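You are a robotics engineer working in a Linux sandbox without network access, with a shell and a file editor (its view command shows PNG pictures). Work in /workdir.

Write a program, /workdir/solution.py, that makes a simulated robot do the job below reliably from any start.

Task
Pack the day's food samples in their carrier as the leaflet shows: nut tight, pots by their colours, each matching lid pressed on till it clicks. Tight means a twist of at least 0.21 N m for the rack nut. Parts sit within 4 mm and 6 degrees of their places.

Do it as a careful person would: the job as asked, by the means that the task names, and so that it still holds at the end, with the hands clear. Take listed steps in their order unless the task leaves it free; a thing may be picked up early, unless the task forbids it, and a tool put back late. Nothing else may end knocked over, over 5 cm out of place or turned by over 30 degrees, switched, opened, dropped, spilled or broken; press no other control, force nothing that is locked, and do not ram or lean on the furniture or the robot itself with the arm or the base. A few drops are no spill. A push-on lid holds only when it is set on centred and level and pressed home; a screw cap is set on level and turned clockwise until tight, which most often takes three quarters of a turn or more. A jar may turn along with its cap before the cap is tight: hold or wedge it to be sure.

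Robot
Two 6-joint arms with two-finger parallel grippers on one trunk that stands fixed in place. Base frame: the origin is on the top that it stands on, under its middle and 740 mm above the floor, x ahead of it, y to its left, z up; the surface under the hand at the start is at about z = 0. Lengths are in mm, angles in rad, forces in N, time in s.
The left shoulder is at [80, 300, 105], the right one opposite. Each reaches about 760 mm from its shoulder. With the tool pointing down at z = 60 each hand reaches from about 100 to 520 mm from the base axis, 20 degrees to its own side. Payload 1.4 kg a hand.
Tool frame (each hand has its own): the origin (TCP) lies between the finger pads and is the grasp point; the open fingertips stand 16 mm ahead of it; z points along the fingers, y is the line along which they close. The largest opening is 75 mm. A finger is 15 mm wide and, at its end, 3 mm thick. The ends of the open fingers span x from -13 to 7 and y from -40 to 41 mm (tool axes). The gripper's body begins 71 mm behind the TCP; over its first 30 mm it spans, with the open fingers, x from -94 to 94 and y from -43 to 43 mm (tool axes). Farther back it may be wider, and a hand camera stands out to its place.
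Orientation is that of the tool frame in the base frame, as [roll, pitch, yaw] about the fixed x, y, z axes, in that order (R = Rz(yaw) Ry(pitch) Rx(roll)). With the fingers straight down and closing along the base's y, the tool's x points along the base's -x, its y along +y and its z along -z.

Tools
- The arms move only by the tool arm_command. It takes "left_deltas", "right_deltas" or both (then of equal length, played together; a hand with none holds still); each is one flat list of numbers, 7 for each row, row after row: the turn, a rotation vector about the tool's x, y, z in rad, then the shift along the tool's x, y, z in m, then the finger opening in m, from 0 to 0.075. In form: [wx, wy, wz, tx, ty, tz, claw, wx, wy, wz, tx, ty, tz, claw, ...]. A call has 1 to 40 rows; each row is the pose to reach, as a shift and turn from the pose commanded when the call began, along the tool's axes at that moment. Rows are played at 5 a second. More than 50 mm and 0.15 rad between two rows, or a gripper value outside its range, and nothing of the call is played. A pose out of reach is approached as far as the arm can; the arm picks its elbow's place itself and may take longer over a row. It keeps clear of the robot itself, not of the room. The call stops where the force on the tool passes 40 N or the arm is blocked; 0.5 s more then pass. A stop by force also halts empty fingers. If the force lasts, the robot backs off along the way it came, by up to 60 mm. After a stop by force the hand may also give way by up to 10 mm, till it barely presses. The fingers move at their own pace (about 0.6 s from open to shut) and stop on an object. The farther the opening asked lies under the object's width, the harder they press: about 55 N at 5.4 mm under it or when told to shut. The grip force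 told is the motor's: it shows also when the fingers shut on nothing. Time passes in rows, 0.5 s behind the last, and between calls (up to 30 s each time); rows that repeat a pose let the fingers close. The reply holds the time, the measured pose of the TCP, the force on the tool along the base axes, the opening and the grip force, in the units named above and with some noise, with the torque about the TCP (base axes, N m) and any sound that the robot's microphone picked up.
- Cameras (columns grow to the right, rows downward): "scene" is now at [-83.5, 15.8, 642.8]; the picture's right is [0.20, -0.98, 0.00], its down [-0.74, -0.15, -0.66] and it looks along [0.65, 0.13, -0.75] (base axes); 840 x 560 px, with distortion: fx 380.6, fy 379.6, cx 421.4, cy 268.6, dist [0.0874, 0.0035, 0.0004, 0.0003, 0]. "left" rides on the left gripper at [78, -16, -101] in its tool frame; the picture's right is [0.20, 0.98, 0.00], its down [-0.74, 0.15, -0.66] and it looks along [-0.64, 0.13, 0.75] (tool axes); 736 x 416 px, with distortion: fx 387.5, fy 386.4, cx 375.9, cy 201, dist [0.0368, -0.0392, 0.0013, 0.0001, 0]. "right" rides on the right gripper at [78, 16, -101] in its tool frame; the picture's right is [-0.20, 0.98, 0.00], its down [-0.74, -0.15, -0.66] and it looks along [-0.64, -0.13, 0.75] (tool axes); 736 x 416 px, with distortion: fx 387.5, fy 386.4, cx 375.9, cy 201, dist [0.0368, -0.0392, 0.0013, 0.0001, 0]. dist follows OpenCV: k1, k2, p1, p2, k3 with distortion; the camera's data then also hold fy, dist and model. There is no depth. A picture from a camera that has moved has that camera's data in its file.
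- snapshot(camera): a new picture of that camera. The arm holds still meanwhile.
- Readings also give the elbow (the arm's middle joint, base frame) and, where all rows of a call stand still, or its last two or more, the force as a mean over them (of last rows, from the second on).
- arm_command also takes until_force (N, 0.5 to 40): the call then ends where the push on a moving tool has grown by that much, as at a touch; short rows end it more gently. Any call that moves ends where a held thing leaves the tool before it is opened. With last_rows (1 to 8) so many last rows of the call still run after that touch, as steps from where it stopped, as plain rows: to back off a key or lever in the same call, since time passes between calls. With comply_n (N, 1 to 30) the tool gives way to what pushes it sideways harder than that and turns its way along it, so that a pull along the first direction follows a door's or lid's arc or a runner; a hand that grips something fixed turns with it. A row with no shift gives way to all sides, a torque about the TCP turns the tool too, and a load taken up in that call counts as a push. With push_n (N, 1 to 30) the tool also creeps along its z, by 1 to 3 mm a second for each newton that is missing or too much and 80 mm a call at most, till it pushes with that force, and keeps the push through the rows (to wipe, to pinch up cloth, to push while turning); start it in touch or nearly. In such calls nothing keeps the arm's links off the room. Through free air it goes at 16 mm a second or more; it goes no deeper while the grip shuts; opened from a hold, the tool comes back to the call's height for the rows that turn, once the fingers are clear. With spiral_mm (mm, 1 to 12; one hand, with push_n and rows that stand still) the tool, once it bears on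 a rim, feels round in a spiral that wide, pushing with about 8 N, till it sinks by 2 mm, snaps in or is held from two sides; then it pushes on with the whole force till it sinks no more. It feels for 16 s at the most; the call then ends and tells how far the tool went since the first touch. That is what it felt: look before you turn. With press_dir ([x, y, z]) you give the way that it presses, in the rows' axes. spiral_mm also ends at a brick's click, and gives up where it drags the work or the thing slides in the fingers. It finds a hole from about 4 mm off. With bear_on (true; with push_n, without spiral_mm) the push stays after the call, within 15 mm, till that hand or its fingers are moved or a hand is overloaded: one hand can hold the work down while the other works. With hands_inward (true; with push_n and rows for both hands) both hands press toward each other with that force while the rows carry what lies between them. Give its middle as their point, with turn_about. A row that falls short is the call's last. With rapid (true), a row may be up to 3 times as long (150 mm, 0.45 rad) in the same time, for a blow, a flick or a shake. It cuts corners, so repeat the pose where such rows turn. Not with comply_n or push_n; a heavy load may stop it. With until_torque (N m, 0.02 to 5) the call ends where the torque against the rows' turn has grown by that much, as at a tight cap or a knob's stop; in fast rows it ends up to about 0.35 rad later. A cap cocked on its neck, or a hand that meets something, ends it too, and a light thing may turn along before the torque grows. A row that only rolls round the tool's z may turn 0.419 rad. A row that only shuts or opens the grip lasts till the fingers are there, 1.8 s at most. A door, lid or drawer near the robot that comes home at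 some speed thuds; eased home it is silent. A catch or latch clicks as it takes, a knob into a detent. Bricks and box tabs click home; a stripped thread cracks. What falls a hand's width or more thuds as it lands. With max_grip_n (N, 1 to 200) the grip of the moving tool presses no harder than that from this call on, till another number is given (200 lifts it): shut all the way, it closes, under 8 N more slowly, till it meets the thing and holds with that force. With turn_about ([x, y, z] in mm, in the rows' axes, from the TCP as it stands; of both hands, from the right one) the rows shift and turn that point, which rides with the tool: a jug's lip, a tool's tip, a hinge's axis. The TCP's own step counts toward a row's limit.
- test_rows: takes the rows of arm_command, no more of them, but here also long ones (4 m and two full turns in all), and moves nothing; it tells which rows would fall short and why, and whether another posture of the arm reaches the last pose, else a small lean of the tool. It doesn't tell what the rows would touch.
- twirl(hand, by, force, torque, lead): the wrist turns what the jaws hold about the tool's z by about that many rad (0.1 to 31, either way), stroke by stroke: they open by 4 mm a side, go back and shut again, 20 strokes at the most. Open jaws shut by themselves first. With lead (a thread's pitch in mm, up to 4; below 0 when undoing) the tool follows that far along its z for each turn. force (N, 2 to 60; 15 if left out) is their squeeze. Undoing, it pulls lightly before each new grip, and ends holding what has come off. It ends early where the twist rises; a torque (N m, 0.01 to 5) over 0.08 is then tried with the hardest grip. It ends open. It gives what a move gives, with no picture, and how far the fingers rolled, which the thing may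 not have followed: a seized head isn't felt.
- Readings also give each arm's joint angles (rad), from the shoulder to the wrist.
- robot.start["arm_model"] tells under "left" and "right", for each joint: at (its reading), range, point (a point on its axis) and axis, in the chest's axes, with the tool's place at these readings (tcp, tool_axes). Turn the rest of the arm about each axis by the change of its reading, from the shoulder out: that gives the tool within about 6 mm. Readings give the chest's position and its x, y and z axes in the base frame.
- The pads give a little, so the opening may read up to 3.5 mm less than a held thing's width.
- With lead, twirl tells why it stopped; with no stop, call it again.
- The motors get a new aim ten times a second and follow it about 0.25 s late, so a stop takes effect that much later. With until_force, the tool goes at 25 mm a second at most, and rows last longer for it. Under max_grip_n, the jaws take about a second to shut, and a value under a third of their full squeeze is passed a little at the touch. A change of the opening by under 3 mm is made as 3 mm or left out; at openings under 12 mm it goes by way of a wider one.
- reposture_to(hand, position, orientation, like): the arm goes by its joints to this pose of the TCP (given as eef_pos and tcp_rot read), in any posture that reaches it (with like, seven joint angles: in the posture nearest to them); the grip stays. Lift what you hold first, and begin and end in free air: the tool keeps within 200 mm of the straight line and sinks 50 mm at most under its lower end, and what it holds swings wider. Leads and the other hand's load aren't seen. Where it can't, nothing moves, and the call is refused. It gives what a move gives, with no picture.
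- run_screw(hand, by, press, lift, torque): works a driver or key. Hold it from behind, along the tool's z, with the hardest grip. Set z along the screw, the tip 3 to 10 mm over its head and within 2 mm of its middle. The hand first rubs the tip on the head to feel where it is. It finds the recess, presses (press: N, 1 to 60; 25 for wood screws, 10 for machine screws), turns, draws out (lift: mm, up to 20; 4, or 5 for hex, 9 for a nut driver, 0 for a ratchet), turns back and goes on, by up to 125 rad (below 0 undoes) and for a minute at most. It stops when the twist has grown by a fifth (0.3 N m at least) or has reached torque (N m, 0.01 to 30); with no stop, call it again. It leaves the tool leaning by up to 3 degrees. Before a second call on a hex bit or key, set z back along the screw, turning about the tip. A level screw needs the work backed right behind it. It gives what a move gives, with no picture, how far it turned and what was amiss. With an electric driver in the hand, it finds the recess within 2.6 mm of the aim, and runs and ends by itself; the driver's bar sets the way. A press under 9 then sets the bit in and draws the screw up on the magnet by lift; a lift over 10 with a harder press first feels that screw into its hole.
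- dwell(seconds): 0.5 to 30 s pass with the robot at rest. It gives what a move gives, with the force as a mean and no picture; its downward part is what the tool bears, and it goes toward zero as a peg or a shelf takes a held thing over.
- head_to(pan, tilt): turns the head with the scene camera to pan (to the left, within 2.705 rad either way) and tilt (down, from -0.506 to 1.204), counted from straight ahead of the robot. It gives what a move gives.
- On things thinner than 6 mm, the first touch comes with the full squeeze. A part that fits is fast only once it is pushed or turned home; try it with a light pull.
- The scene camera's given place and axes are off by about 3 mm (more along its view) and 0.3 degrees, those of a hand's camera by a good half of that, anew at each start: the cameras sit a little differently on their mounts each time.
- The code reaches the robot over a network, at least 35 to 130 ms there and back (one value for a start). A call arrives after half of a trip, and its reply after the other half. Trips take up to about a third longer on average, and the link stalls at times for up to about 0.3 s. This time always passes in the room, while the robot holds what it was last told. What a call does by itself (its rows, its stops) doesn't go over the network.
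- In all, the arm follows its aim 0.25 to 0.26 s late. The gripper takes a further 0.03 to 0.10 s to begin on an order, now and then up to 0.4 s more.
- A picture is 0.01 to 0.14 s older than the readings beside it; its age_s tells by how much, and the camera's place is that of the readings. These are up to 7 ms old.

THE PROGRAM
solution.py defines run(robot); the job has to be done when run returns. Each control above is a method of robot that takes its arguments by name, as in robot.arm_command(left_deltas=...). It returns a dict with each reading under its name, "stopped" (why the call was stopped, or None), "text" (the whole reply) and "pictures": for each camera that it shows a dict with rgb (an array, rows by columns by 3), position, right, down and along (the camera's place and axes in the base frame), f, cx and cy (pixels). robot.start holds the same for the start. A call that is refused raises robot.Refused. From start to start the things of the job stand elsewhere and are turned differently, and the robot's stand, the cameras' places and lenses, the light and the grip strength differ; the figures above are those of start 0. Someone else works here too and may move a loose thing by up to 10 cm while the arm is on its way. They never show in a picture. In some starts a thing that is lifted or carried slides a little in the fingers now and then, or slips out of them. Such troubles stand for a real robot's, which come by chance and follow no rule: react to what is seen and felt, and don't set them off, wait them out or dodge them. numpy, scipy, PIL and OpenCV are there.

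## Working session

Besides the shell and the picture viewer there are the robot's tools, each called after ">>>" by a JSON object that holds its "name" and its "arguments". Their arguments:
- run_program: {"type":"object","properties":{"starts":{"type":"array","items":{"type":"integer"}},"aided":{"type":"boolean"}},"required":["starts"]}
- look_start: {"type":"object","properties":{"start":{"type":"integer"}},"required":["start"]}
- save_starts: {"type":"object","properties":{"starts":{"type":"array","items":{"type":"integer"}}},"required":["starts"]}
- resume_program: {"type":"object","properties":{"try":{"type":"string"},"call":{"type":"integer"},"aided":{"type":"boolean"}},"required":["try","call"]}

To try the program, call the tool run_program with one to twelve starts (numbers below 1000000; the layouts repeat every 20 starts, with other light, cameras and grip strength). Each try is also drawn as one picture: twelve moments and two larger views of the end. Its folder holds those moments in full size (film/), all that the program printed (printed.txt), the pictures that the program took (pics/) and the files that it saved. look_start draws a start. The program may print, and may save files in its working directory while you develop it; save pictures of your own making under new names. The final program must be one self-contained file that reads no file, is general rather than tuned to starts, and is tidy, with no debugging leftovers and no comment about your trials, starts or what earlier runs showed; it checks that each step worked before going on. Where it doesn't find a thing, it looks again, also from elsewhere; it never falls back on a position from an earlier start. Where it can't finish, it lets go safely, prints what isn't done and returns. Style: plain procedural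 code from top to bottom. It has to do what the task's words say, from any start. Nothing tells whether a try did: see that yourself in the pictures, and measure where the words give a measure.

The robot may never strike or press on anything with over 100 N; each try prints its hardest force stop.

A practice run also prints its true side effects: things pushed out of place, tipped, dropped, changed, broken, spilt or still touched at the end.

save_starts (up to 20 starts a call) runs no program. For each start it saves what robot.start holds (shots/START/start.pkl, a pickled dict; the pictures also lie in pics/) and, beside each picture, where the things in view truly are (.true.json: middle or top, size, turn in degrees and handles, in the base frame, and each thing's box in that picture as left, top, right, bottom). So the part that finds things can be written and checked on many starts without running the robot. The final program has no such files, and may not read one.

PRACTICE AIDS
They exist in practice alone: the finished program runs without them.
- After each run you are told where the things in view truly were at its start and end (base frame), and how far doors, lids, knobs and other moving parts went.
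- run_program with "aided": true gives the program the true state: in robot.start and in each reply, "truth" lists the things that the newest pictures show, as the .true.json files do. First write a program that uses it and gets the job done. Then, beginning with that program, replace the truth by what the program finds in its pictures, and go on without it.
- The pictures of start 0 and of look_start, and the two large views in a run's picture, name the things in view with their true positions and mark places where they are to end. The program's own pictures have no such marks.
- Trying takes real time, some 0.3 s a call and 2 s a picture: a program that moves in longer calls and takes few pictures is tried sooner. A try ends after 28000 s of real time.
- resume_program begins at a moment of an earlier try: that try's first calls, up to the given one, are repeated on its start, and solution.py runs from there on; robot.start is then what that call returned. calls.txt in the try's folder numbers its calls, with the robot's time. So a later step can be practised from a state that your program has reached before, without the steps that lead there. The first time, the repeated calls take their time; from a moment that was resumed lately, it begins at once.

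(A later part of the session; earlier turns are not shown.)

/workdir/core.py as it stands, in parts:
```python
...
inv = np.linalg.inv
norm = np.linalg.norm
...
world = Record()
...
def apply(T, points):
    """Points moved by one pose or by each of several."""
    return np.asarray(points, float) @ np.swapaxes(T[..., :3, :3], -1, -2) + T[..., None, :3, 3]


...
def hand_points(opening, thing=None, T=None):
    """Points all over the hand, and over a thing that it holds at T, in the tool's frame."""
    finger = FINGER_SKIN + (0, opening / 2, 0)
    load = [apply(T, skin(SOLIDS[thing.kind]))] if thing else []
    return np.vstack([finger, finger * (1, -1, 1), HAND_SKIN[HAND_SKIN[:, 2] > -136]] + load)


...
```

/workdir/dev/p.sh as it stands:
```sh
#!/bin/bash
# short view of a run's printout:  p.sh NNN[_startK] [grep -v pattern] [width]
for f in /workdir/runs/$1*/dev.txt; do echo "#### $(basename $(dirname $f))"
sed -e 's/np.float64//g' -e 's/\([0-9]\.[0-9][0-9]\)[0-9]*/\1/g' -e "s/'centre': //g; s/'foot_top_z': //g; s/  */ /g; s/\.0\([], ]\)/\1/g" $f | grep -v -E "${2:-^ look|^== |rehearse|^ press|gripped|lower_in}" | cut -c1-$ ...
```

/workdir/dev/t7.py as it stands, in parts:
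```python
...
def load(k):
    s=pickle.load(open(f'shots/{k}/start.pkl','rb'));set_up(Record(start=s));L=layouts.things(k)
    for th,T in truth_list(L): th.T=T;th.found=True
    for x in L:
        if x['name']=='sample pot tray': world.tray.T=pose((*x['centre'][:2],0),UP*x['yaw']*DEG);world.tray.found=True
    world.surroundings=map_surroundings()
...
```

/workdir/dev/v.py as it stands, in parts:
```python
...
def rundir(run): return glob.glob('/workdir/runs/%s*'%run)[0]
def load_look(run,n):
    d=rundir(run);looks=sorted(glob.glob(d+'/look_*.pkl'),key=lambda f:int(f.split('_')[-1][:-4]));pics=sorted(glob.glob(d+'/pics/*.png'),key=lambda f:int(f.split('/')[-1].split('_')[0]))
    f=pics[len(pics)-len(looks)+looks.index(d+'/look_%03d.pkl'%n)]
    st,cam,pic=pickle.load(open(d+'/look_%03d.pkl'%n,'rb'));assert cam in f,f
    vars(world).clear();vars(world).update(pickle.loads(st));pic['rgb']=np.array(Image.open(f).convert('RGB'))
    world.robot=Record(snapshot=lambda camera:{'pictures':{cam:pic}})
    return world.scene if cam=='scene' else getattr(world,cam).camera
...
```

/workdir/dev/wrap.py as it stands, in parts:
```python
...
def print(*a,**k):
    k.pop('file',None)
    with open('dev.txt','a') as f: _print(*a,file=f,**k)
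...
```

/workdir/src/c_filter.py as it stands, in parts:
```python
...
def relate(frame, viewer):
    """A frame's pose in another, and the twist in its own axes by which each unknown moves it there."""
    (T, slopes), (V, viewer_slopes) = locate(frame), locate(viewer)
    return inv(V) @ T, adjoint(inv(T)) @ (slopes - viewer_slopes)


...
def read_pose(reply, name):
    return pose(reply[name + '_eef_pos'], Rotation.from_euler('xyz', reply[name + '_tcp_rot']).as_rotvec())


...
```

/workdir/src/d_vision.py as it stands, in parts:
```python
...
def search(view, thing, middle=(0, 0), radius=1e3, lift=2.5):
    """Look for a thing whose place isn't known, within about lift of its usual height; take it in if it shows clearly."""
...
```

```bash
cd /workdir; dev/p.sh 022 '^ look|^== |rehearse|gripped|lower_in|^ press|heard: snap$| SITS ' 170
```

```text
#### 022_start11
SURVEY pot tray False [0. 0. 0.] None
PLAN cold pack 1 left open 68 lean 0 shift 24 pick r277 h 71 put r344 h -56 cost 2.6 tip 0 top 142 
JIGGLE cold pack 1 2
PLAN cold pack 2 left open 68 lean 0 shift 18 pick r196 h-104 put r277 h -47 cost 2.3 tip 0 top 144 
PLAN rack left open 46 lean 5 shift -0 pick r379 h -10 put r297 h 35 cost 0.5 tip 0 top 145 
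JIGGLE rack 2
PLAN nut left open 42 lean 25 shift -4 pick r391 h -8 put r293 h 5 cost 1.4 tip 0 top 138 
TIGHTEN left 0 204
 twists [0.07, 0.07, 0.02, 0.11, 0.11, 0.1, 0.07, 0.07, 0.07, 0.04, 0.04, 0.06, 0.02, 0.09, 0.11, 0.05, 0.07, 0.27, 0.6, 0.48] z 91 True
 nut: true [299, 122] z[91, 105] yaw 7 tilt 0 est [299.8 126.9 91. ] yaw -152.2
 carrier: true [299, 122] z[0, 105] yaw 89 tilt 0 est [300.1 126.9 0. ] yaw 89.1
PLAN yellow pot left open 62 lean 25 shift -1 pick r524 h 7 put r308 h 39 cost 3 tip 0 top 133 
PLAN blue pot left open 62 lean 10 shift -0 pick r449 h -0 put r236 h 1 cost 0.7 tip 0 top 121 
PLAN green pot right open 62 lean 25 shift -1 pick r370 h -5 put r472 h 50 cost 2.1 tip 0 top 121 
PLAN red pot right open 62 lean 15 shift -1 pick r338 h 0 put r431 h -3 cost 0.8 tip 0 top 130 
PLAN yellow lid left open 64 lean 20 shift -4 pick r513 h -6 put r303 h 5 cost 2.7 tip 0 top 127 
PLAN blue lid left open 64 lean 20 shift -4 pick r516 h -10 put r234 h 3 cost 2.8 tip 0 top 138 
PLAN green lid right open 64 lean 25 shift -5 pick r402 h -8 put r466 h -8 cost 2.5 tip 0 top 127 
PLAN red lid left open 64 lean 5 shift -1 pick r442 h -1 put r295 h -2 cost 0.6 tip 0 top 126 
The carrier is packed.
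END calls 406 t 1131.2 cpu 112
#### 022_start13
PLAN cold pack 1 left open 68 lean 5 shift 29 pick r196 h -57 put r421 h -28 cost 3.8 tip 4 top 145 
JIGGLE cold pack 1 2
JIGGLE cold pack 1 4
STUCK cold pack 1
 cold pack 1: true [303, -11] z[10, 72] yaw -82 tilt 15 est [303.3 -8.8 20.2] yaw 97.6
JIGGLE cold pack 1 2
JIGGLE cold pack 1 4
STUCK cold pack 1
 cold pack 1: true [304, -15] z[21, 66] yaw -81 tilt 8 est [305. -13.2 26.7] yaw 98.3
JIGGLE cold pack 1 2
JIGGLE cold pack 1 4
STUCK cold pack 1
 cold pack 1: true [301, -16] z[46, 69] yaw -81 tilt 1 est [302.2 -17. 44.7] yaw 98.7
the cold pack 1 will not go home
 placed [246.5 47.4 -6.1] tilt 0.2 NOT SEATED cold pack 1: true [222, 224] z[4, 26] yaw -90 tilt 0
PLAN cold pack 1 left open 68 lean 5 shift 35 pick r195 h -55 put r426 h -27 cost 2.8 tip 6 top 145 
PLAN cold pack 2 left open 68 lean -15 shift 14 pick r130 h -45 put r183 h -61 cost 6.6 tip 28 top 180 RELAY
PLAN cold pack 2 left open 68 lean 5 shift 29 pick r189 h -57 put r390 h -17 cost 1.7 tip 0 top 144 
PLAN rack left open 46 lean 10 shift -0 pick r284 h -29 put r376 h 21 cost 0.8 tip 0 top 145 
PLAN nut right open 42 lean 5 shift -1 pick r137 h 53 put r347 h -1 cost 0.8 tip 0 top 138 
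TIGHTEN right 0 204
 twists [0.04, 0.05, 0.07, 0.09, 0, 0.08, 0.05, 0.08, 0.06, 0.03, 0.1, 0.07, 0.11, 0.05, 0.05, 0.06, 0.05, 0.09, 0.08, 0.06, 0.05, 0.06, 0.11, 0.02, 0.05, 0.04, 0, 0.12, 
 nut: true [263, -20] z[91, 105] yaw -164 tilt 0 est [261.8 -17.7 91.3] yaw 97.9
 carrier: true [263, -20] z[0, 105] yaw 98 tilt 0 est [261.9 -17.7 0.2] yaw 98.1
PLAN yellow pot right open 62 lean -15 shift 1 pick r111 h -59 put r408 h 88 cost 4.6 tip 8 top 174 
PLAN blue pot right open 62 lean -25 shift 1 pick r105 h 8 put r358 h 94 cost 3.7 tip 4 top 132 
 [349 arm_command t=982] None | right hand out of reach, approached as far as the arm can: row 18 (row 18: the arm would meet the robot's body; short by 4 mm and 0 rad)
the arm fell short
PLAN blue pot right open 62 lean -25 shift 1 pick r105 h 8 put r358 h 94 cost 3.7 tip 4 top 132 
 [356 arm_command t=996] None | right hand out of reach, approached as far as the arm can: row 18 (row 18: the arm would meet the robot's body; short by 7 mm and 0 rad)
the arm fell short
PLAN blue pot right open 62 lean -25 shift 1 pick r105 h -7 put r358 h 94 cost 4 tip 2 top 121 
the blue pot has gone
FIND blue pot
Traceback (most recent call last):
 File "solution.py", line 1715, in run
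 try: _run(robot)
 ~~~~^^^^^^^
 File "solution.py", line 1602, in run
 undone = pack_carrier()
 File "solution.py", line 1590, in pack_carrier
 if not (stow(pairs) if pairs else screw_on()):
 ~~~~^^^^^^^
 File "solution.py", line 1551, in stow
 find(thing)
 ~~~~^^^^^^^
 File "solution.py", line 1695, in find
 def find(th): print('FIND',th.name);checkpoint('find');_find(th);tr(th)
 ~~~~~^^^^
 File "solution.py", line 1235, in find
 if search(look(world.scene), thing):
 ~~~~~~^^^^^^^^^^^^^^^^^^^^^^^^^^
 File "solution.py", line 1697, in search
 _fits.clear();r=_search(view,th,*a,**k);print(' look search',view.camera.name,th.name,r,sorted(['%.2f/%.1f'%(f.merit,f.share) for f in _fits if f])[::-1][:3]);return r
 ~~~~~~~^^^^^^^^^^^^^^^^
 File "solution.py", line 754, in search
 for thing.T in likely_poses(view, thing, middle, radius):
 ~~~~~~~~~~~~^^^^^^^^^^^^^^^^^^^^^^^^^^^^^
 File "solution.py", line 742, in likely_poses
 poses = poses[norm(poses[:, :2, 3] - place, axis=1) > 12]
 ~~~~~~~~~~~~~~~~^~~~~~~
ValueError: operands could not be broadcast together with shapes (3248,2) (3,) 

END calls 365 t 1017.6 cpu 128
#### 022_start19
FIND yellow pot
 yellow pot: true [160, -350] z[4, 70] yaw -90 tilt 0 est [ 160.9 -353. 5.1] yaw 125.8
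PLAN cold pack 1 left open 68 lean 0 shift 24 pick r202 h -59 put r421 h -97 cost 2.7 tip 6 top 145 
PLAN cold pack 2 left open 68 lean -10 shift 20 pick r126 h -52 put r351 h 74 cost 6.9 tip 22 top 162 
 [61 arm_command t=218] None | left hand out of reach, approached as far as the arm can: row 15 (row 15: the arm would meet the robot's body; short by 5 mm and 0 rad)
the arm fell short
PLAN cold pack 2 left open 68 lean -10 shift 20 pick r126 h -52 put r351 h 74 cost 6.9 tip 22 top 162 
 [68 arm_command t=246] None | left hand out of reach, approached as far as the arm can: row 15 (row 15: the arm would meet the robot's body; short by 3 mm and 0 rad)
the arm fell short
PLAN cold pack 2 left open 68 lean -10 shift 20 pick r126 h -52 put r351 h 74 cost 7.6 tip 22 top 162 
 [75 arm_command t=274] None | left hand out of reach, approached as far as the arm can: row 16 (row 16: the arm would meet the robot's body; short by 4 mm and 0 rad)
the arm fell short
PLAN cold pack 2 left open 68 lean -10 shift 20 pick r126 h -53 put r343 h-100 cost 8.3 tip 22 top 162 
 [82 arm_command t=300] None | left hand out of reach, approached as far as the arm can: row 15 (row 15: the arm would meet the robot's body; short by 5 mm and 0 rad)
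the arm fell short
PLAN cold pack 2 left open 68 lean -15 shift 26 pick r130 h -50 put r203 h -58 cost 8.6 tip 26 top 162 RELAY
 [89 arm_command t=327] None | left hand out of reach, approached as far as the arm can: row 16 (row 16: the arm would meet the robot's body; short by 4 mm and 0 rad)
the arm fell short
PLAN cold pack 2 left open 68 lean -10 shift 20 pick r126 h -53 put r343 h-100 cost 8.8 tip 22 top 162 
 [96 arm_command t=344] None | left hand out of reach, approached as far as the arm can: row 15 (row 15: the arm would meet the robot's body; short by 4 mm and 0 rad)
the arm fell short
PLAN cold pack 2 left open 68 lean -10 shift 20 pick r126 h -53 put r351 h 74 cost 7.8 tip 22 top 162 
 [103 arm_command t=361] None | left hand out of reach, approached as far as the arm can: row 15 (row 15: the arm would meet the robot's body; short by 4 mm and 0 rad)
the arm fell short
PLAN cold pack 2 left open 68 lean -15 shift 32 pick r134 h -48 put r206 h -57 cost 8.9 tip 24 top 162 RELAY
PLAN cold pack 2 left open 68 lean 0 shift 24 pick r203 h -59 put r353 h 73 cost 2.6 tip 0 top 139 
JIGGLE cold pack 2 2
PLAN rack left open 46 lean 10 shift -0 pick r293 h 16 put r385 h -12 cost 0.7 tip 0 top 145 
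PLAN nut right open 42 lean 5 shift -1 pick r137 h 53 put r334 h -4 cost 1 tip 0 top 137 
TIGHTEN right 0 204
 twists [0.05, 0.05, 0, 0, 0.06, -0.01, 0.07, 0.03, 0.01, -0.02, 0.03, 0.04, 0.01, 0.08, 0.06, -0.02, 0.03, 0.04, 0.01, 0.05, 0.05, 0.01, 0.03, 0.02, 0.03, 0, 0.11, 0.36,
 nut: true [255, -27] z[91, 105] yaw -168 tilt 0 est [259.3 -30.2 90.7] yaw 93.4
 carrier: true [255, -27] z[0, 105] yaw -160 tilt 0 est [259.4 -30.2 -0.1] yaw -160.6
PLAN green pot right open 62 lean 10 shift -0 pick r233 h -3 put r396 h -5 cost 0.5 tip 4 top 172 
PLAN red pot right open 62 lean 5 shift -0 pick r237 h 0 put r356 h -25 cost 0.4 tip 0 top 121 
PLAN yellow pot right open 62 lean -10 shift 0 pick r114 h -58 put r325 h 90 cost 2.5 tip 0 top 134 
PLAN blue pot right open 62 lean -10 shift 0 pick r106 h 56 put r275 h-108 cost 3.1 tip 0 top 121 
PLAN green lid right open 64 lean 10 shift -2 pick r307 h -76 put r395 h -4 cost 1.4 tip 0 top 138 
PLAN red lid right open 64 lean 5 shift -1 pick r180 h -43 put r356 h -10 cost 1 tip 0 top 126 
PLAN yellow lid right open 64 lean 5 shift -1 pick r168 h -44 put r324 h -1 cost 0.8 tip 0 top 138 
JIGGLE yellow lid 2
PLAN blue lid right open 64 lean 5 shift -1 pick r312 h 61 put r273 h -4 cost 0.9 tip 0 top 127 
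The carrier is packed.
END calls 476 t 1313.4 cpu 206
#### 022_start5
PLAN cold pack 1 left open 68 lean 0 shift 24 pick r202 h -77 put r391 h -42 cost 3.5 tip 4 top 144 
PLAN cold pack 2 left open 68 lean 0 shift 24 pick r133 h -70 put r343 h -32 cost 1.4 tip 0 top 139 
PLAN rack left open 46 lean 5 shift -0 pick r308 h -41 put r347 h 5 cost 0.5 tip 0 top 145 
JIGGLE rack 2
JIGGLE rack 4
PLAN nut right open 42 lean 10 shift -2 pick r210 h 18 put r369 h -3 cost 0.6 tip 0 top 138 
TIGHTEN left 0 204
 twists [0.07, 0.05, 0.06, 0.06, 0.04, 0, 0.08, 0.1, 0.05, 0.02, 0.04, 0.06, 0.06, 0.07, 0.05, 0.1, 0.07, 0.04, 0.07, 0.07, 0.05, 0.07, 0.06, 0.05, 0.04, 0.05, 0.13, 0.08
 nut: true [258, 10] z[91, 105] yaw -131 tilt 0 est [258. 14.3 90.7] yaw 144.2
 carrier: true [258, 10] z[0, 105] yaw -96 tilt 0 est [258.3 14.2 -0.2] yaw -95.2
PLAN red pot right open 62 lean 10 shift -0 pick r283 h -6 put r431 h -1 cost 0.7 tip 0 top 133 
PLAN green pot right open 62 lean 10 shift -0 pick r294 h 5 put r397 h 19 cost 0.6 tip 2 top 172 
PLAN blue pot right open 62 lean 5 shift -0 pick r173 h -5 put r352 h -54 cost 0.5 tip 0 top 129 
PLAN yellow pot right open 62 lean 5 shift -0 pick r153 h 40 put r311 h -6 cost 0.5 tip 0 top 129 
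PLAN red lid right open 64 lean 15 shift -3 pick r247 h 1 put r427 h -3 cost 1.1 tip 0 top 138 
PLAN green lid right open 64 lean 15 shift -3 pick r354 h -78 put r393 h 4 cost 1.8 tip 0 top 138 
PLAN blue lid right open 64 lean 5 shift -1 pick r378 h 97 put r351 h 6 cost 1.2 tip 0 top 126 
PLAN yellow lid right open 64 lean 5 shift -1 pick r221 h -1 put r312 h -7 cost 0.6 tip 0 top 127 
The carrier is packed.
END calls 397 t 1085.8 cpu 109
```

```bash
cd /workdir && dev/p.sh 022_start13 '^ look|^== ' 170 | sed -n 2,48p
```

```text
PLAN cold pack 1 left open 68 lean 5 shift 29 pick r196 h -57 put r421 h -28 cost 3.8 tip 4 top 145 
 rehearse at 22: track [-0.4 0.1 0.8] miss [-0.3 0.2 0.8] rot [-0.2 -0.1 0.3] trim [-2. -0. -3. -1. -1. 3.]
 rehearse at 0: track [ 0.9 -0.9 -0. ] miss [ 0.6 -0.3 -0.3] rot [0.1 0. 0.1] trim [ 2. -5. 0. -0. -0. 7.]
 gripped 49.5
 rehearse at 52: track [ 0.5 0.2 -3.1] miss [ 0.9 1.3 -3.5] rot [-0.3 0.3 -0.1] trim [ -1. -3. -15. 15. -5. 4.]
 rehearse at 45: track [ 1.6 -0. 4. ] miss [ 1.6 -0.2 4. ] rot [-0.2 -0.2 -0.1] trim [-1. -9. 5. -1. -4. 2.]
 rehearse at 45: track [-0.4 -0.5 -4.6] miss [-0.2 -0.3 -4.5] rot [0.1 0.5 0.1] trim [ -1. -12. -5. 7. -9. 4.]
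 rehearse at 45: track [0.1 0.3 2.8] miss [-0.1 0.2 2.6] rot [-0.3 -0.3 0. ] trim [-1. -7. -6. 8. -7. 4.]
 lower_in left 37.5 off [-0.1 4.2 37.5]
JIGGLE cold pack 1 2
 lower_in left 18.7 off [-2.8 5.4 18.7]
JIGGLE cold pack 1 4
 lower_in left 10.2 off [ 0.6 2.8 10.2]
STUCK cold pack 1
 cold pack 1: true [303, -11] z[10, 72] yaw -82 tilt 15 est [303.3 -8.8 20.2] yaw 97.6
 rehearse at 52: track [ 0. 2. -1.6] miss [2.3 1.2 0.1] rot [15. 2.4 -0. ] trim [ -3. -11. -5. 7. -8. -2.]
 rehearse at 45: track [-2. 0.9 1.9] miss [-2.7 0.9 1.4] rot [0.5 0.1 0.3] trim [-4. -9. 1. -6. -4. 1.]
 rehearse at 45: track [-0.1 -0.8 1.6] miss [-0.1 -0.4 1.7] rot [-0.1 -0.2 -0.2] trim [-2. -5. -0. -5. -3. 0.]
 lower_in left 18.8 off [-0.9 -2.7 18.8]
JIGGLE cold pack 1 2
 lower_in left 16.8 off [-0.2 -2. 16.8]
JIGGLE cold pack 1 4
 lower_in left 16.9 off [ 2.8 -1.4 16.9]
STUCK cold pack 1
 cold pack 1: true [304, -15] z[21, 66] yaw -81 tilt 8 est [305. -13.2 26.7] yaw 98.3
 rehearse at 52: track [-1.6 1.6 -2.4] miss [-1.9 2.1 -2.6] rot [0.2 0.2 0.5] trim [ -3. -3. -12. 0. -3. 0.]
 rehearse at 45: track [-0.4 -0.9 1.5] miss [-0.6 -1.1 1.5] rot [ 0. -0. 0.] trim [ -1. 1. -11. -3. -1. 3.]
 rehearse at 45: track [0.7 0.9 0.3] miss [0.7 0.9 0.3] rot [ 0.2 0.1 -0.1] trim [ -3. -5. -2. -11. -2. 0.]
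 lower_in left 37.7 off [ 2.2 -4.3 37.7]
JIGGLE cold pack 1 2
 lower_in left 36.4 off [ 2.1 -4.2 36.4]
JIGGLE cold pack 1 4
 lower_in left 35 off [ 0.2 -4.8 35. ]
STUCK cold pack 1
 cold pack 1: true [301, -16] z[46, 69] yaw -81 tilt 1 est [302.2 -17. 44.7] yaw 98.7
the cold pack 1 will not go home
 rehearse at 52: track [ 0.7 0.3 -1.5] miss [ 0.4 0.4 -1.8] rot [0.2 0.1 0.5] trim [ 1. -7. -7. -1. 2. 8.]
 rehearse at 45: track [ 0.6 -1.4 -0.2] miss [ 0.4 -1.2 -0.1] rot [ 0. 0. -0.3] trim [ 9. -10. -6. 2. 3. 11.]
 rehearse at 45: track [-0.3 0.1 0.1] miss [-0.4 0.1 -0. ] rot [-0.2 0.1 -0.2] trim [ 4. -10. -6. -2. -1. 4.]
 lower_in left 0.2 off [-1.5 1.4 0.2]
 placed [246.5 47.4 -6.1] tilt 0.2 NOT SEATED cold pack 1: true [222, 224] z[4, 26] yaw -90 tilt 0
PLAN cold pack 1 left open 68 lean 5 shift 35 pick r195 h -55 put r426 h -27 cost 2.8 tip 6 top 145 
 rehearse at 22: track [2.9 1.4 2.6] miss [2.8 1. 2.2] rot [-0.3 -0.5 0. ] trim [-2. -8. 2. -2. 2. 2.]
 rehearse at 0: track [-0.6 -1.4 0.1] miss [-0.5 -0.7 -0. ] rot [-0.1 0.3 0.1] trim [ 2. -7. 3. -4. -2. 6.]
 gripped 49.5
 rehearse at 52: track [ 1.4 0.7 -3.4] miss [ 1.6 0.9 -3.1] rot [-0.1 0.1 -0. ] trim [ -0. -14. 2. 3. -5. 3.]
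 rehearse at 45: track [-0.1 0.5 3.6] miss [-0.2 -0.3 3.8] rot [-0.4 -0.4 -0. ] trim [-1. -4. 0. 4. -4. 3.]
```

```bash
cd /workdir && dev/p.sh 022_start13 'zzz' 200 | grep -n -A60 'PLAN yellow pot' | grep -A50 'PLAN blue pot' | head -44; grep -n 'yellow\|ypot' runs/022_start19/dev.txt | head -12 | cut -c1-260
```

```text
239-PLAN blue pot right open 62 lean -25 shift 1 pick r105 h 8 put r358 h 94 cost 3.7 tip 4 top 132 
240- look 346 right: rlid 0.90/1 1.4,0.2 | ylid 0.96/0.8 0.2,0 | bpot 0.76/0.6 0.2,0 | gpot 0.86/0.5 0,0 | ptray 1.00/0.3 0.4,0.1
241- look 348 right: rlid 0.97/1 0.4,0 | ylid 1.00/0.4 0.2,0 | bpot 0.75/0.9 0.1,0 | ptray 1.00/0.3 0.1,0.1
242- rehearse at 38: track [-1.3 -2.6 1.7] miss [-1.2 -2.7 1.4] rot [-0.6 0.3 0.2] trim [ 5. -5. -0. -6. -1. 4.]
243- [349 arm_command t=982] None | right hand out of reach, approached as far as the arm can: row 18 (row 18: the arm would meet the robot's body; short by 4 mm and 0 rad)
244-the arm fell short
245-== checkpoint 350 plan t=984 cpu 124
246-PLAN blue pot right open 62 lean -25 shift 1 pick r105 h 8 put r358 h 94 cost 3.7 tip 4 top 132 
247- look 353 right: rlid 0.95/1 0.9,0.1 | ylid 0.93/0.7 0.3,0 | rpot 0.80/0.3 0.3,0 | bpot 0.77/0.6 0.1,0 | gpot 0.85/0.4 0.1,0 | ptray 1.00/0.3 0.4,0.1
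248- look 355 right: rlid 0.97/1 0.5,0.1 | ylid 1.00/0.4 0.1,0 | bpot 0.83/0.9 0.1,0 | ptray 1.00/0.3 0,0.0
249- rehearse at 38: track [ 0.3 0.6 -0.8] miss [ 0.5 0.3 -1. ] rot [-0.2 -0.3 0.3] trim [-1. -4. -2. -0. -2. 2.]
250- [356 arm_command t=996] None | right hand out of reach, approached as far as the arm can: row 18 (row 18: the arm would meet the robot's body; short by 7 mm and 0 rad)
251-the arm fell short
252-== checkpoint 357 plan t=998 cpu 126
253-PLAN blue pot right open 62 lean -25 shift 1 pick r105 h -7 put r358 h 94 cost 4 tip 2 top 121 
254- look 360 right: rlid 0.96/0.8 0.5,0.1 | ylid 1.00/0.5 0.2,0 | bpot 0.80/0.7 0.2,0 | gpot 0.84/0.6 0.1,0 | ptray 1.00/0.2 0.2,0.0
255- look 362 right: rlid 0.93/0.6 0.5,0.1 | ylid 1.00/0.6 0.3,0.1 | !!bpot 0.40/1 0,0 | ptray 1.00/0.2 0.1,0.0
256- look search right blue pot False ['0.40/1.0', '0.39/1.0', '0.37/1.0']
257-the blue pot has gone
258-FIND blue pot
259-== checkpoint 363 find t=1009 cpu 127
260- look 365 scene: carrier 0.93/0.4 0.1,0 | rack 0.93/0.7 0.1,0 | rlid 1.00/1 0,0 | blid 1.00/0.9 0,0 | glid 1.00/0.9 0.1,0 | ylid 0.78/1 0.1,0 | rpot 0.99/1 0,0 | gpot 0.90/1 0,0 | ypot 0.89/1 0.3,0.2 
261-Traceback (most recent call last):
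262- File "solution.py", line 1715, in run
263- try: _run(robot)
264- ~~~~^^^^^^^
265- File "solution.py", line 1602, in run
266- undone = pack_carrier()
267- File "solution.py", line 1590, in pack_carrier
268- if not (stow(pairs) if pairs else screw_on()):
269- ~~~~^^^^^^^
270- File "solution.py", line 1551, in stow
271- find(thing)
272- ~~~~^^^^^^^
273- File "solution.py", line 1695, in find
274- def find(th): print('FIND',th.name);checkpoint('find');_find(th);tr(th)
275- ~~~~~^^^^
276- File "solution.py", line 1235, in find
277- if search(look(world.scene), thing):
278- ~~~~~~^^^^^^^^^^^^^^^^^^^^^^^^^^
279- File "solution.py", line 1697, in search
280- _fits.clear();r=_search(view,th,*a,**k);print(' look search',view.camera.name,th.name,r,sorted(['%.2f/%.1f'%(f.merit,f.share) for f in _fits if f])[::-1][:3]);return r
9:  look search scene yellow lid True ['0.85/0.5', '0.84/1.0', '0.76/0.9']
13:  look search scene yellow pot True ['0.64/0.5', '0.63/0.8', '0.41/0.3']
19:  look 14 left: fingers 0.99/1.0 0.0,0.0 | carrier 0.91/0.8 1.5,0.2 | rack 0.96/0.6 0.4,0.1 | cp1 1.00/0.4 0.1,0.1 | rlid 0.98/1.0 0.3,0.0 | ylid 1.00/0.4 0.4,0.1 | rpot 0.72/1.0 0.1,0.1 | bpot 0.76/0.4 0.8,0.1 | gpot 0.90/0.4 0.2,0.1 | !!ypot 0.24/0.9 0.0,
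20:  look 16 left: fingers 0.95/1.0 0.0,0.0 | carrier 0.96/0.8 0.8,0.1 | rlid 0.98/0.9 0.8,0.0 | blid 1.00/1.0 0.3,0.0 | glid 0.98/1.0 0.4,0.0 | ylid 1.00/0.5 0.1,0.0 | bpot 0.79/0.6 0.4,0.0 | gpot 0.85/1.0 0.1,0.0 | !!ypot 0.22/0.7 0.0,0.0 | nut 0.97/0.5 0.1,
23:  look 25 right: fingers 0.97/1.0 0.0,0.0 | blid 0.93/0.9 1.3,0.1 | glid 0.92/0.8 0.3,0.0 | ylid 0.91/0.5 0.3,0.1 | rpot 0.78/0.8 0.2,0.0 | gpot 0.85/1.0 0.1,0.1 | !!ypot 0.34/0.6 0.0,0.0 | ptray 0.88/0.5 0.5,0.4
24:  look search right yellow pot False ['0.36/0.2', '0.11/0.6']
27:FIND yellow pot
30:  look search scene yellow pot True ['0.75/0.8', '0.75/0.8', '0.66/0.8']
31:    yellow pot: true [160.0, -350.0] z[4.0, 70.0] yaw -90.0 tilt 0 est [ 160.9 -353.     5.1] yaw 125.8
42:  look 43 left: carrier 0.83/0.3 1.5,0.2 | cp1 0.92/0.5 0.5,0.2 | rlid 0.98/1.0 1.3,0.2 | ylid 0.98/1.0 0.2,0.1 | gpot 0.86/0.4 0.0,0.0 | ypot 0.76/0.5 0.4,0.1
43:  look 45 left: carrier 0.81/0.3 1.2,0.1 | cp1 0.92/0.5 0.1,0.0 | rlid 0.98/1.0 0.4,0.1 | ylid 1.00/1.0 0.2,0.0 | gpot 0.75/0.4 0.1,0.0 | ypot 1.00/0.3 0.2,0.2
147:  look 160 left: rack 0.82/0.6 0.1,0.1 | ylid 1.00/0.4 1.1,0.1 | bpot 0.75/0.8 0.1,0.0 | ypot 0.76/0.9 0.1,0.1 | ptray 1.00/0.3 2.2,0.8
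```

```bash
cd /workdir && python3 dev/v.py 022_start13 c250,20,560,300 348 355 362; cp v/m.png v/m1.png; grep -n 'look' runs/022_start13/dev.txt | sed -n 22,40p | cut -c1-200
```

```text
348 {'red lid': True, 'yellow lid': True, 'blue pot': True, 'pot tray': True}
355 {'red lid': True, 'yellow lid': True, 'blue pot': True, 'pot tray': True}
362 {'red lid': True, 'yellow lid': True, 'blue pot': False, 'pot tray': True}
22:  look 23 right: fingers 0.99/1.0 0.0,0.0 | rlid 0.97/0.6 7.8,0.6 | blid 0.94/1.0 0.7,0.1 | glid 0.96/0.8 0.9,0.3 | rpot 0.80/0.9 0.3,0.1 | gpot 0.79/1.0 0.2,0.1 | ptray 1.00/0.4 2.1,0.2
23:  look 25 right: fingers 0.92/1.0 0.0,0.0 | blid 0.98/1.0 2.1,0.2 | glid 0.89/0.9 0.5,0.1 | ylid 0.98/0.8 0.4,0.1 | rpot 0.81/0.8 0.1,0.1 | gpot 0.78/1.0 0.1,0.1 | ypot 0.87/0.5 0.6,0.1 | ptray 0.9
24:  look 27 right: fingers 0.99/1.0 0.0,0.0 | carrier 0.92/0.8 1.5,0.1 | rack 1.00/0.5 0.6,0.1 | cp1 1.00/0.7 0.2,0.0
25:  look 29 right: fingers 0.97/1.0 0.0,0.0 | carrier 0.93/0.7 0.4,0.2 | rack 0.99/0.3 0.6,0.1 | cp1 0.98/0.6 0.1,0.0 | cp2 0.97/0.3 0.1,0.0 | rlid 1.00/1.0 0.4,0.0 | blid 1.00/0.7 0.3,0.0 | ylid 1.0
29:  look 34 left: rack 0.97/0.5 0.7,0.3 | cp1 1.00/0.6 0.5,0.1 | cp2 1.00/0.4 0.4,0.0
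30:  look 36 left: rack 0.93/0.4 0.1,0.0 | cp1 0.97/0.6 0.1,0.0 | cp2 0.93/0.4 0.1,0.1
32:  look 38 left: rack 0.95/0.3 0.9,0.1 | cp1 0.90/0.6 0.2,0.0 | cp2 0.93/0.4 0.1,0.0
36:  look 41 left: cp1 0.92/0.5 0.6,0.2 | rlid 1.00/0.4 1.1,0.1 | blid 1.00/0.5 0.9,0.1 | glid 0.98/1.0 0.2,0.1 | bpot 0.90/0.8 0.1,0.0 | nut 0.95/1.0 0.4,0.0 | ptray 0.94/0.4 0.1,0.1
37:  look 43 left: carrier 0.89/0.3 1.3,0.1 | cp1 0.92/0.5 0.1,0.1 | rlid 1.00/0.3 0.2,0.0 | blid 0.98/0.7 0.0,0.1 | glid 0.97/0.6 0.1,0.0 | bpot 0.83/0.5 0.1,0.0 | nut 0.96/0.8 0.1,0.0 | ptray 0.88/0
39:  look 45 left: carrier 0.87/0.3 0.1,0.0 | cp1 0.96/0.5 0.0,0.0 | rlid 0.95/0.3 0.0,0.0 | blid 1.00/0.7 0.1,0.0 | glid 0.97/0.6 0.1,0.0 | bpot 0.88/0.5 0.1,0.1 | nut 0.95/0.9 0.1,0.0 | ptray 0.92/0
41:  look 47 left: carrier 0.90/0.3 0.4,0.1 | cp1 1.00/0.5 0.1,0.1 | blid 0.98/0.7 0.2,0.0 | glid 1.00/0.3 0.0,0.0 | bpot 0.89/0.3 0.5,0.3 | nut 0.96/0.8 0.0,0.0
43:  look 49 left: carrier 0.89/0.3 0.3,0.1 | cp1 0.96/0.5 0.0,0.0 | rlid 1.00/0.3 0.0,0.0 | blid 0.98/0.7 0.1,0.0 | glid 0.97/0.6 0.1,0.0 | bpot 0.88/0.5 0.1,0.0 | nut 0.96/0.8 0.0,0.0 | ptray 0.78/0
55:  look 62 left: !!cp1 0.29/0.6 0.0,0.0 | rlid 0.92/0.4 0.7,0.1 | blid 1.00/0.4 0.3,0.0 | glid 0.98/1.0 0.1,0.0 | bpot 0.90/0.8 0.1,0.0 | nut 0.97/1.0 0.0,0.0 | ptray 0.94/0.4 0.1,0.0
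56:  look 64 left: carrier 0.85/0.3 0.7,0.1 | cp1 0.98/0.6 9.9,15.1 | rlid 0.95/0.3 0.0,0.0 | blid 0.98/0.8 0.1,0.0 | glid 0.97/0.6 0.1,0.0 | bpot 0.88/0.5 0.1,0.0 | nut 0.95/0.9 0.0,0.0 | ptray 0.93/
58:  look 66 left: carrier 0.88/0.2 1.1,0.2 | cp1 0.93/0.6 0.2,0.1 | rlid 1.00/0.3 0.1,0.0 | blid 1.00/0.3 0.4,0.1 | glid 1.00/1.0 0.1,0.0 | bpot 0.92/1.0 0.0,0.0 | ypot 0.60/0.4 0.2,0.2 | nut 0.87/0.
60:  look 68 left: carrier 0.85/0.3 0.4,0.0 | cp1 0.87/0.6 0.1,0.0 | rlid 1.00/0.3 0.1,0.0 | glid 1.00/1.0 0.2,0.0 | bpot 0.91/1.0 0.0,0.0 | gpot 1.00/0.3 0.1,0.0 | ypot 0.62/0.4 0.1,0.1 | nut 0.87/0.
72:  look 81 left: cp1 0.74/0.6 3.3,7.7 | rlid 1.00/0.7 1.3,0.2 | blid 1.00/0.3 0.1,0.0 | glid 0.98/1.0 0.1,0.0 | bpot 0.95/1.0 0.1,0.0 | gpot 0.88/0.3 0.1,0.0 | ypot 0.72/0.4 0.3,0.2 | nut 0.96/0.8 0
73:  look 83 left: carrier 0.83/0.3 0.6,0.1 | cp1 0.79/0.6 0.2,0.1 | glid 1.00/1.0 0.4,0.0 | ylid 1.00/0.4 0.1,0.1 | bpot 0.96/0.9 0.1,0.0 | ypot 0.69/0.7 0.1,0.1 | ptray 0.79/0.3 0.2,0.0
75:  look 85 left: carrier 0.77/0.3 0.2,0.0 | cp1 0.81/0.6 0.1,0.1 | glid 1.00/1.0 0.1,0.0 | ylid 1.00/0.4 0.1,0.0 | bpot 0.95/0.9 0.1,0.0 | ypot 0.68/0.7 0.1,0.1 | ptray 0.84/0.3 0.1,0.0
```

View /workdir/v/m1.png

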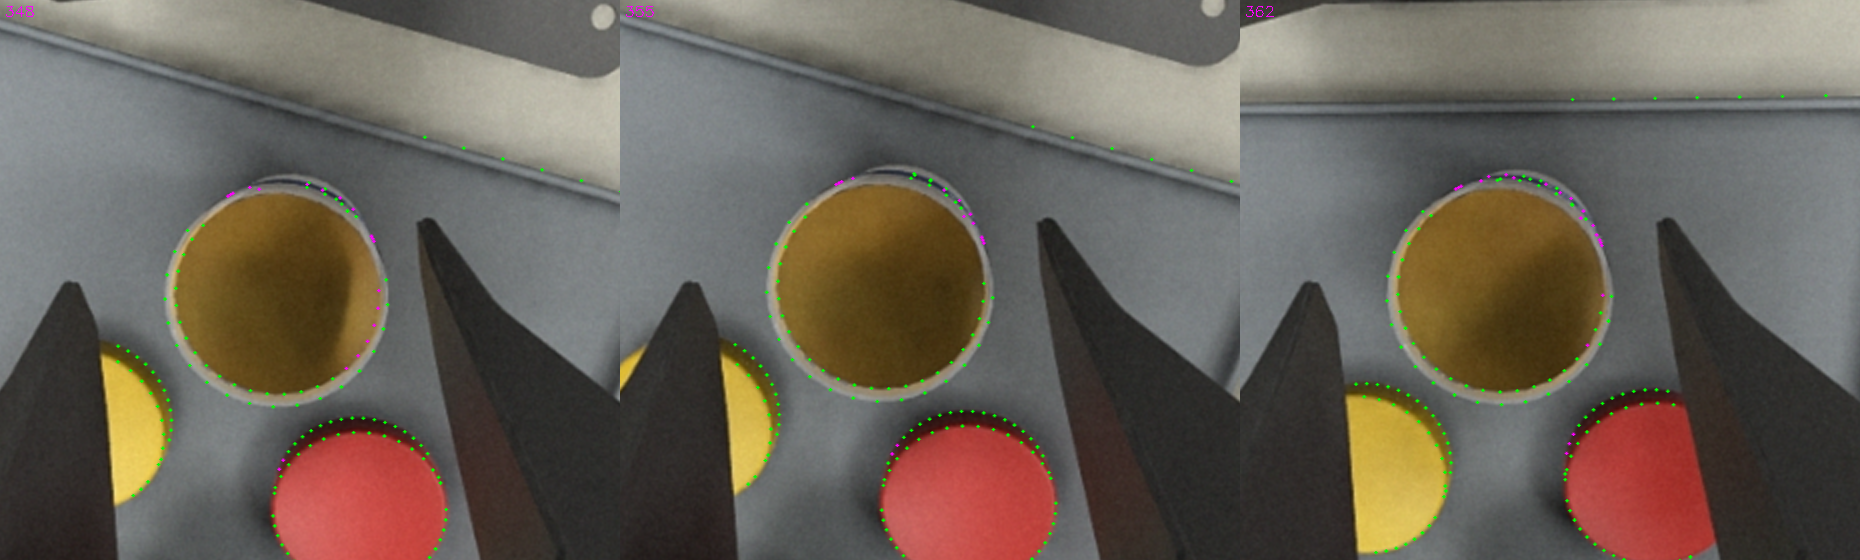

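```bash
cd /workdir && for f in runs/02[12]*/dev.txt; do grep -B3 -A2 JIGGLE $f | grep -v '^== \|look' | sed -e 's/  */ /g' -e 's/trim.*//' | tr '\n' '|' | sed 's/--/\n/g' | cut -c1-330; echo; done | grep -v '^$' | head -30; cat runs/02[12]*/dev.txt | grep lower_in | awk '{print $3}' | sort -n | tr '\n' ' '
```

```text
 rehearse at 60: track [ 0.2 -0.1 -0. ] miss [ 0.2 -0. -0. ] rot [ 0.1 -0.1 0. ] | lower_in left 35.8 off [-0.5 0.2 35.8]|JIGGLE rack 2| lower_in left 0.6 off [-0.1 -1.2 0.6]|
| rehearse at 12: track [0.6 0. 0.4] miss [ 0.6 -0.1 0.4] rot [ 0. -0.1 -0.2] | lower_in left 6.6 off [-1.4 0.8 6.6]|JIGGLE nut 2| lower_in left 1.4 off [ 0.3 -0.6 1.4]|
 rehearse at 45: track [ 0.4 -0.1 0.5] miss [ 0.6 -0.1 0.7] rot [-0.2 -0.1 -0. ] | lower_in left 9.6 off [-0.7 1.5 9.6]|JIGGLE cold pack 1 2| lower_in left 1.0 off [-0.1 -2.3 1. ]|
| rehearse at 60: track [ 0.6 -0.1 1.7] miss [0.6 0. 1.7] rot [-0. -0.2 -0.1] | lower_in left 36.0 off [-0.4 0.9 36. ]|JIGGLE rack 2| lower_in left 0.3 off [ 0.2 -0.4 0.3]|
 rehearse at 45: track [0.1 0.3 2.8] miss [-0.1 0.2 2.6] rot [-0.3 -0.3 0. ] | lower_in left 37.5 off [-0.1 4.2 37.5]|JIGGLE cold pack 1 2| lower_in left 18.7 off [-2.8 5.4 18.7]|JIGGLE cold pack 1 4| lower_in left 10.2 off [ 0.6 2.8 10.2]|
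| rehearse at 45: track [-0.1 -0.8 1.6] miss [-0.1 -0.4 1.7] rot [-0.1 -0.2 -0.2] | lower_in left 18.8 off [-0.9 -2.7 18.8]|JIGGLE cold pack 1 2| lower_in left 16.8 off [-0.2 -2. 16.8]|JIGGLE cold pack 1 4| lower_in left 16.9 off [ 2.8 -1.4 16.9]|
| rehearse at 45: track [0.7 0.9 0.3] miss [0.7 0.9 0.3] rot [ 0.2 0.1 -0.1] | lower_in left 37.7 off [ 2.2 -4.3 37.7]|JIGGLE cold pack 1 2| lower_in left 36.4 off [ 2.1 -4.2 36.4]|JIGGLE cold pack 1 4| lower_in left 35.0 off [ 0.2 -4.8 35. ]|
 rehearse at 45: track [-0.5 -0.8 -0.8] miss [-0.5 -0.4 -0.7] rot [-0. 0.1 -0.1] | lower_in left 11.6 off [-0.5 1.5 11.6]|JIGGLE cold pack 2 2| lower_in left 0.1 off [-1.3 -0.2 0.1]|
| rehearse at 12: track [ 0.4 -0.6 0.9] miss [ 0.3 -0.2 0.6] rot [-0.2 -0. -0.1] | lower_in left 5.0 off [0.1 0.3 5. ]|JIGGLE yellow lid 2| lower_in left 0.2 off [-0.6 -0.1 0.2]|
 rehearse at 60: track [ 0.2 0.2 -1.4] miss [ 0.1 0.1 -1.5] rot [0.3 0. 0.3] | lower_in left 54.2 off [-1.5 2.2 54.2]|JIGGLE rack 2| lower_in left 40.5 off [-0.9 0.3 40.5]|JIGGLE rack 4| lower_in left 0.1 off [-0.2 -0. 0.1]|
-0.6 -0.5 -0.4 -0.4 -0.3 -0.3 -0.2 -0.2 -0.2 -0.1 -0.1 -0.0 0.0 0.0 0.1 0.1 0.2 0.2 0.2 0.2 0.3 0.3 0.3 0.3 0.3 0.4 0.4 0.4 0.4 0.4 0.5 0.5 0.5 0.6 0.6 0.6 0.6 0.6 0.6 0.7 0.7 0.7 0.7 0.7 0.7 0.7 0.7 0.7 0.8 1.0 1.0 1.1 1.1 1.2 1.2 1.2 1.3 1.3 1.4 5.0 6.6 9.6 10.2 11.6 16.8 16.9 18.7 18.8 35.0 35.8 36.0 36.4 37.5 37.7 40.5 54.2 
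```

```bash
cd /workdir && grep -l "robot's body" runs/*/dev.txt runs/*/printed.txt 2>/dev/null | head; grep -h "robot's body" runs/0[01]*/dev.txt | cut -c1-250 | head -20; ls dev/x*.py; grep -l test_rows dev/*.py
```

```text
runs/020_start19/dev.txt
runs/022_start13/dev.txt
runs/022_start19/dev.txt
dev/x0.py
dev/x1.py
dev/x10.py
dev/x2.py
dev/x3.py
dev/x4.py
dev/x5.py
dev/x6.py
dev/x7.py
dev/x8.py
dev/x9.py
dev/x10.py
```

```bash
cd /workdir && cat dev/x10.py | head -30; cat > dev/t12.py <<'EOF'
import sys; sys.path.insert(0,'dev')
from v import *
import re
def prof(arm,T,w):
    P=apply(inv(arm.foot)@T,hand_points(w));r=norm(P[:,:2],axis=1)
    out=[]
    for lo,hi in((0,60),(60,80),(80,100),(100,115),(115,130),(130,150),(150,175)):
        s=(P[:,2]>=lo)&(P[:,2]<hi);out.append(int(r[s].min()) if s.any() else 0)
    return out
for run in sys.argv[1:]:
    d=rundir(run);log=pickle.load(open(d+'/log.pkl','rb'));st=sorted(glob.glob(d+'/state_*.pkl'))[0]
    vars(world).update(pickle.load(open(st,'rb')))
    for n,name,k,r in log:
        if name!='arm_command': continue
        arm=world.left if 'left_deltas' in k else world.right
        w=k[arm.name+'_deltas'][-1]*1e3 or r[arm.name+'_width']
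        p=prof(arm,read_pose(r,arm.name),w)
        m=re.search(r'short by (\d+)',r['text'])
        if min([x for x in p[:5] if x] or [999])<82 and (m or len(k[arm.name+'_deltas'])>70): print(run,n,arm.name,p,m and m.group(0))
EOF
python3 dev/t12.py 022_start13 022_start19 022_start5
```

```text
def run(robot):
    try:
        set_up(robot);arm=world.right
        take_command(arm, joints_for(arm, tool_pose((270, 0, 190), 0, .25)))
        first=True
        for r,z in((104,56),(104,95),(109,20),(125,20)):
            print('r',r,'z',z)
            for lean in (10,0,-10,-20,-30):
                row=''
                for h in (0,30,60,75,90,105):
                    T=tool_pose((r,0,z),h*DEG,lean*DEG);q=joints_for(arm,T)
                    if slack(arm,q)<0: row+='  lim  ';continue
                    qs=np.linspace(arm.command,q,4)[1:]
                    rows=twist_of(inv(chain(arm,arm.command)[6])@np.array([chain(arm,x)[6] for x in qs]))
                    rows=np.c_[rows[:,3:],rows[:,:3]/1e3,np.full(len(rows),.062)]
                    t=robot.test_rows(right_deltas=rows.ravel().tolist())
                    if first or (r,z,lean,h)in((104,56,-30,60),(104,56,0,90)): print({k:v for k,v in t.items() if k not in('truth',)});first=False
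                    import re
                    m=re.findall(r'(\d+) mm',t['text'])
                    row+='%6s '%('ok' if not m else m[0])
                print('  lean',lean,row)
    except Exception: _err()
022_start13 138 left [105, 109, 110, 114, 68, 59, 62] None
022_start13 214 right [115, 108, 99, 70, 69, 69, 68] None
022_start13 216 right [105, 96, 67, 66, 66, 66, 81] None
022_start13 323 right [0, 79, 79, 80, 79, 78, 76] None
022_start13 325 right [81, 80, 79, 79, 77, 59, 52] None
022_start19 56 left [89, 81, 81, 81, 80, 79, 56] None
022_start19 59 left [80, 81, 80, 80, 80, 59, 57] None
022_start19 61 left [78, 79, 79, 79, 82, 54, 54] short by 5
022_start19 66 left [77, 78, 78, 78, 78, 54, 54] None
022_start19 68 left [79, 80, 80, 79, 82, 54, 55] short by 3
022_start19 73 left [78, 80, 79, 80, 79, 55, 53] None
022_start19 75 left [78, 79, 79, 79, 59, 56, 57] short by 4
022_start19 80 left [78, 79, 79, 79, 79, 56, 55] None
022_start19 82 left [78, 79, 79, 79, 81, 54, 54] short by 5
022_start19 87 left [81, 85, 87, 89, 90, 74, 54] None
022_start19 94 left [78, 79, 79, 79, 79, 55, 55] None
022_start19 96 left [79, 80, 80, 80, 82, 55, 56] short by 4
022_start19 101 left [77, 78, 78, 78, 78, 54, 54] None
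022_start19 103 left [78, 79, 79, 79, 81, 54, 55] short by 4
022_start19 330 right [0, 0, 0, 78, 77, 74, 69] None
022_start19 332 right [0, 140, 77, 77, 76, 73, 71] None
022_start19 334 right [76, 76, 73, 72, 70, 71, 60] None
022_start19 350 right [0, 0, 0, 74, 73, 70, 66] None
022_start19 353 right [0, 132, 72, 72, 71, 70, 66] None
022_start19 355 right [72, 72, 71, 69, 67, 69, 58] None
022_start19 426 right [134, 130, 124, 120, 81, 82, 82] None
022_start19 428 right [130, 125, 120, 80, 80, 80, 81] None
022_start5 56 left [99, 96, 89, 83, 78, 74, 73] None
022_start5 58 left [97, 91, 84, 76, 76, 76, 79] None
022_start5 60 left [90, 79, 75, 75, 74, 86, 86] None
```

```bash
cd /workdir && cat runs/020_start19/dev.txt | cut -c1-600 | head -40
```

```text
r 104 z 56
{'stopped': None, 'text': "right hand would fall short: row 3 (row 3: the arm would meet the robot's body; short by 53.0 mm and 0.017 rad; no clear posture reaches the last pose from here; it does with the tool turned by [-0.367, 0.367, -0.07] rad about the base axes)", 'right hand would fall short': "row 3 (row 3: the arm would meet the robot's body; short by 53.0 mm and 0.017 rad; no clear posture reaches the last pose from here; it does with the tool turned by [-0.367, 0.367, -0.07] rad about the base axes)", 'pictures': {}}
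  lean 10      0      0      0      0      0      0 
{'stopped': None, 'text': "right hand would fall short: row 3 (row 3: the arm would meet the robot's body; short by 30.0 mm and 0.227 rad; no clear posture reaches the last pose from here; it does with the tool turned by [-0.367, 0.367, 0.0] rad about the base axes)", 'right hand would fall short': "row 3 (row 3: the arm would meet the robot's body; short by 30.0 mm and 0.227 rad; no clear posture reaches the last pose from here; it does with the tool turned by [-0.367, 0.367, 0.0] rad about the base axes)", 'pictures': {}}
  lean 0      0      0      0      0      0      0 
  lean -10      0      0      0      0      0      0 
  lean -20     ok      0     ok      0      0      0 
{'stopped': None, 'text': 'every row is in reach', 'every row is in reach': '', 'pictures': {}}
  lean -30     ok     ok     ok      0      0      0 
r 104 z 95
  lean 10      0      0      0      0      0      0 
  lean 0      0     ok      0      0      0      0 
  lean -10     ok     ok     ok      0      0      0 
  lean -20     ok     ok     ok      0      0      0 
  lean -30     ok     ok     ok     ok      0      0 
r 109 z 20
  lean 10      0      0      0      0      0      0 
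  lean 0      0      0      0      0      0      0 
  lean -10      0      0     ok      0      0      0 
  lean -20      0      0     ok      0      0      0 
  lean -30     ok     ok     ok     ok      0      0 
r 125 z 20
  lean 10      0      0     ok      0      0      0 
  lean 0      0      0     ok      0      0      0 
  lean -10      0      0     ok     ok     ok      0 
  lean -20     ok      0     ok     ok     ok      0 
  lean -30     ok     ok     ok     ok     ok      0 
```

```bash
cd /workdir && grep -h 'search scene pot tray' runs/02[12]*/dev.txt; python3 dev/v.py 022_start11 c380,60,720,330 5 >/dev/null; python3 - <<'EOF'
import sys; sys.path.insert(0,'/workdir/dev'); sys.path.insert(0,'/workdir')
from v import *
cam=load_look('022_start13',362)
T=relate(world.pots['blue'],cam)[0];print(inv(T)[:3,3])
cam=load_look('022_start13',348)
T=relate(world.pots['blue'],cam)[0];print(inv(T)[:3,3])
EOF
```

```text
  look search scene pot tray True ['1.00/0.8', '0.65/0.7', '0.62/0.8']
  look search scene pot tray True ['0.93/0.9', '0.70/0.9', '0.62/0.9']
  look search scene pot tray False ['0.71/0.9', '0.60/0.7', '0.57/0.5']
  look search scene pot tray True ['1.00/0.8', '0.68/0.8', '0.58/0.8']
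  look search scene pot tray True ['0.97/0.8', '0.63/0.7', '0.38/0.9']
  look search scene pot tray True ['1.00/0.9', '0.55/0.6', '0.49/0.7']
[ 29.44  16.21 217.92]
[ 21.93  24.43 219.88]
```

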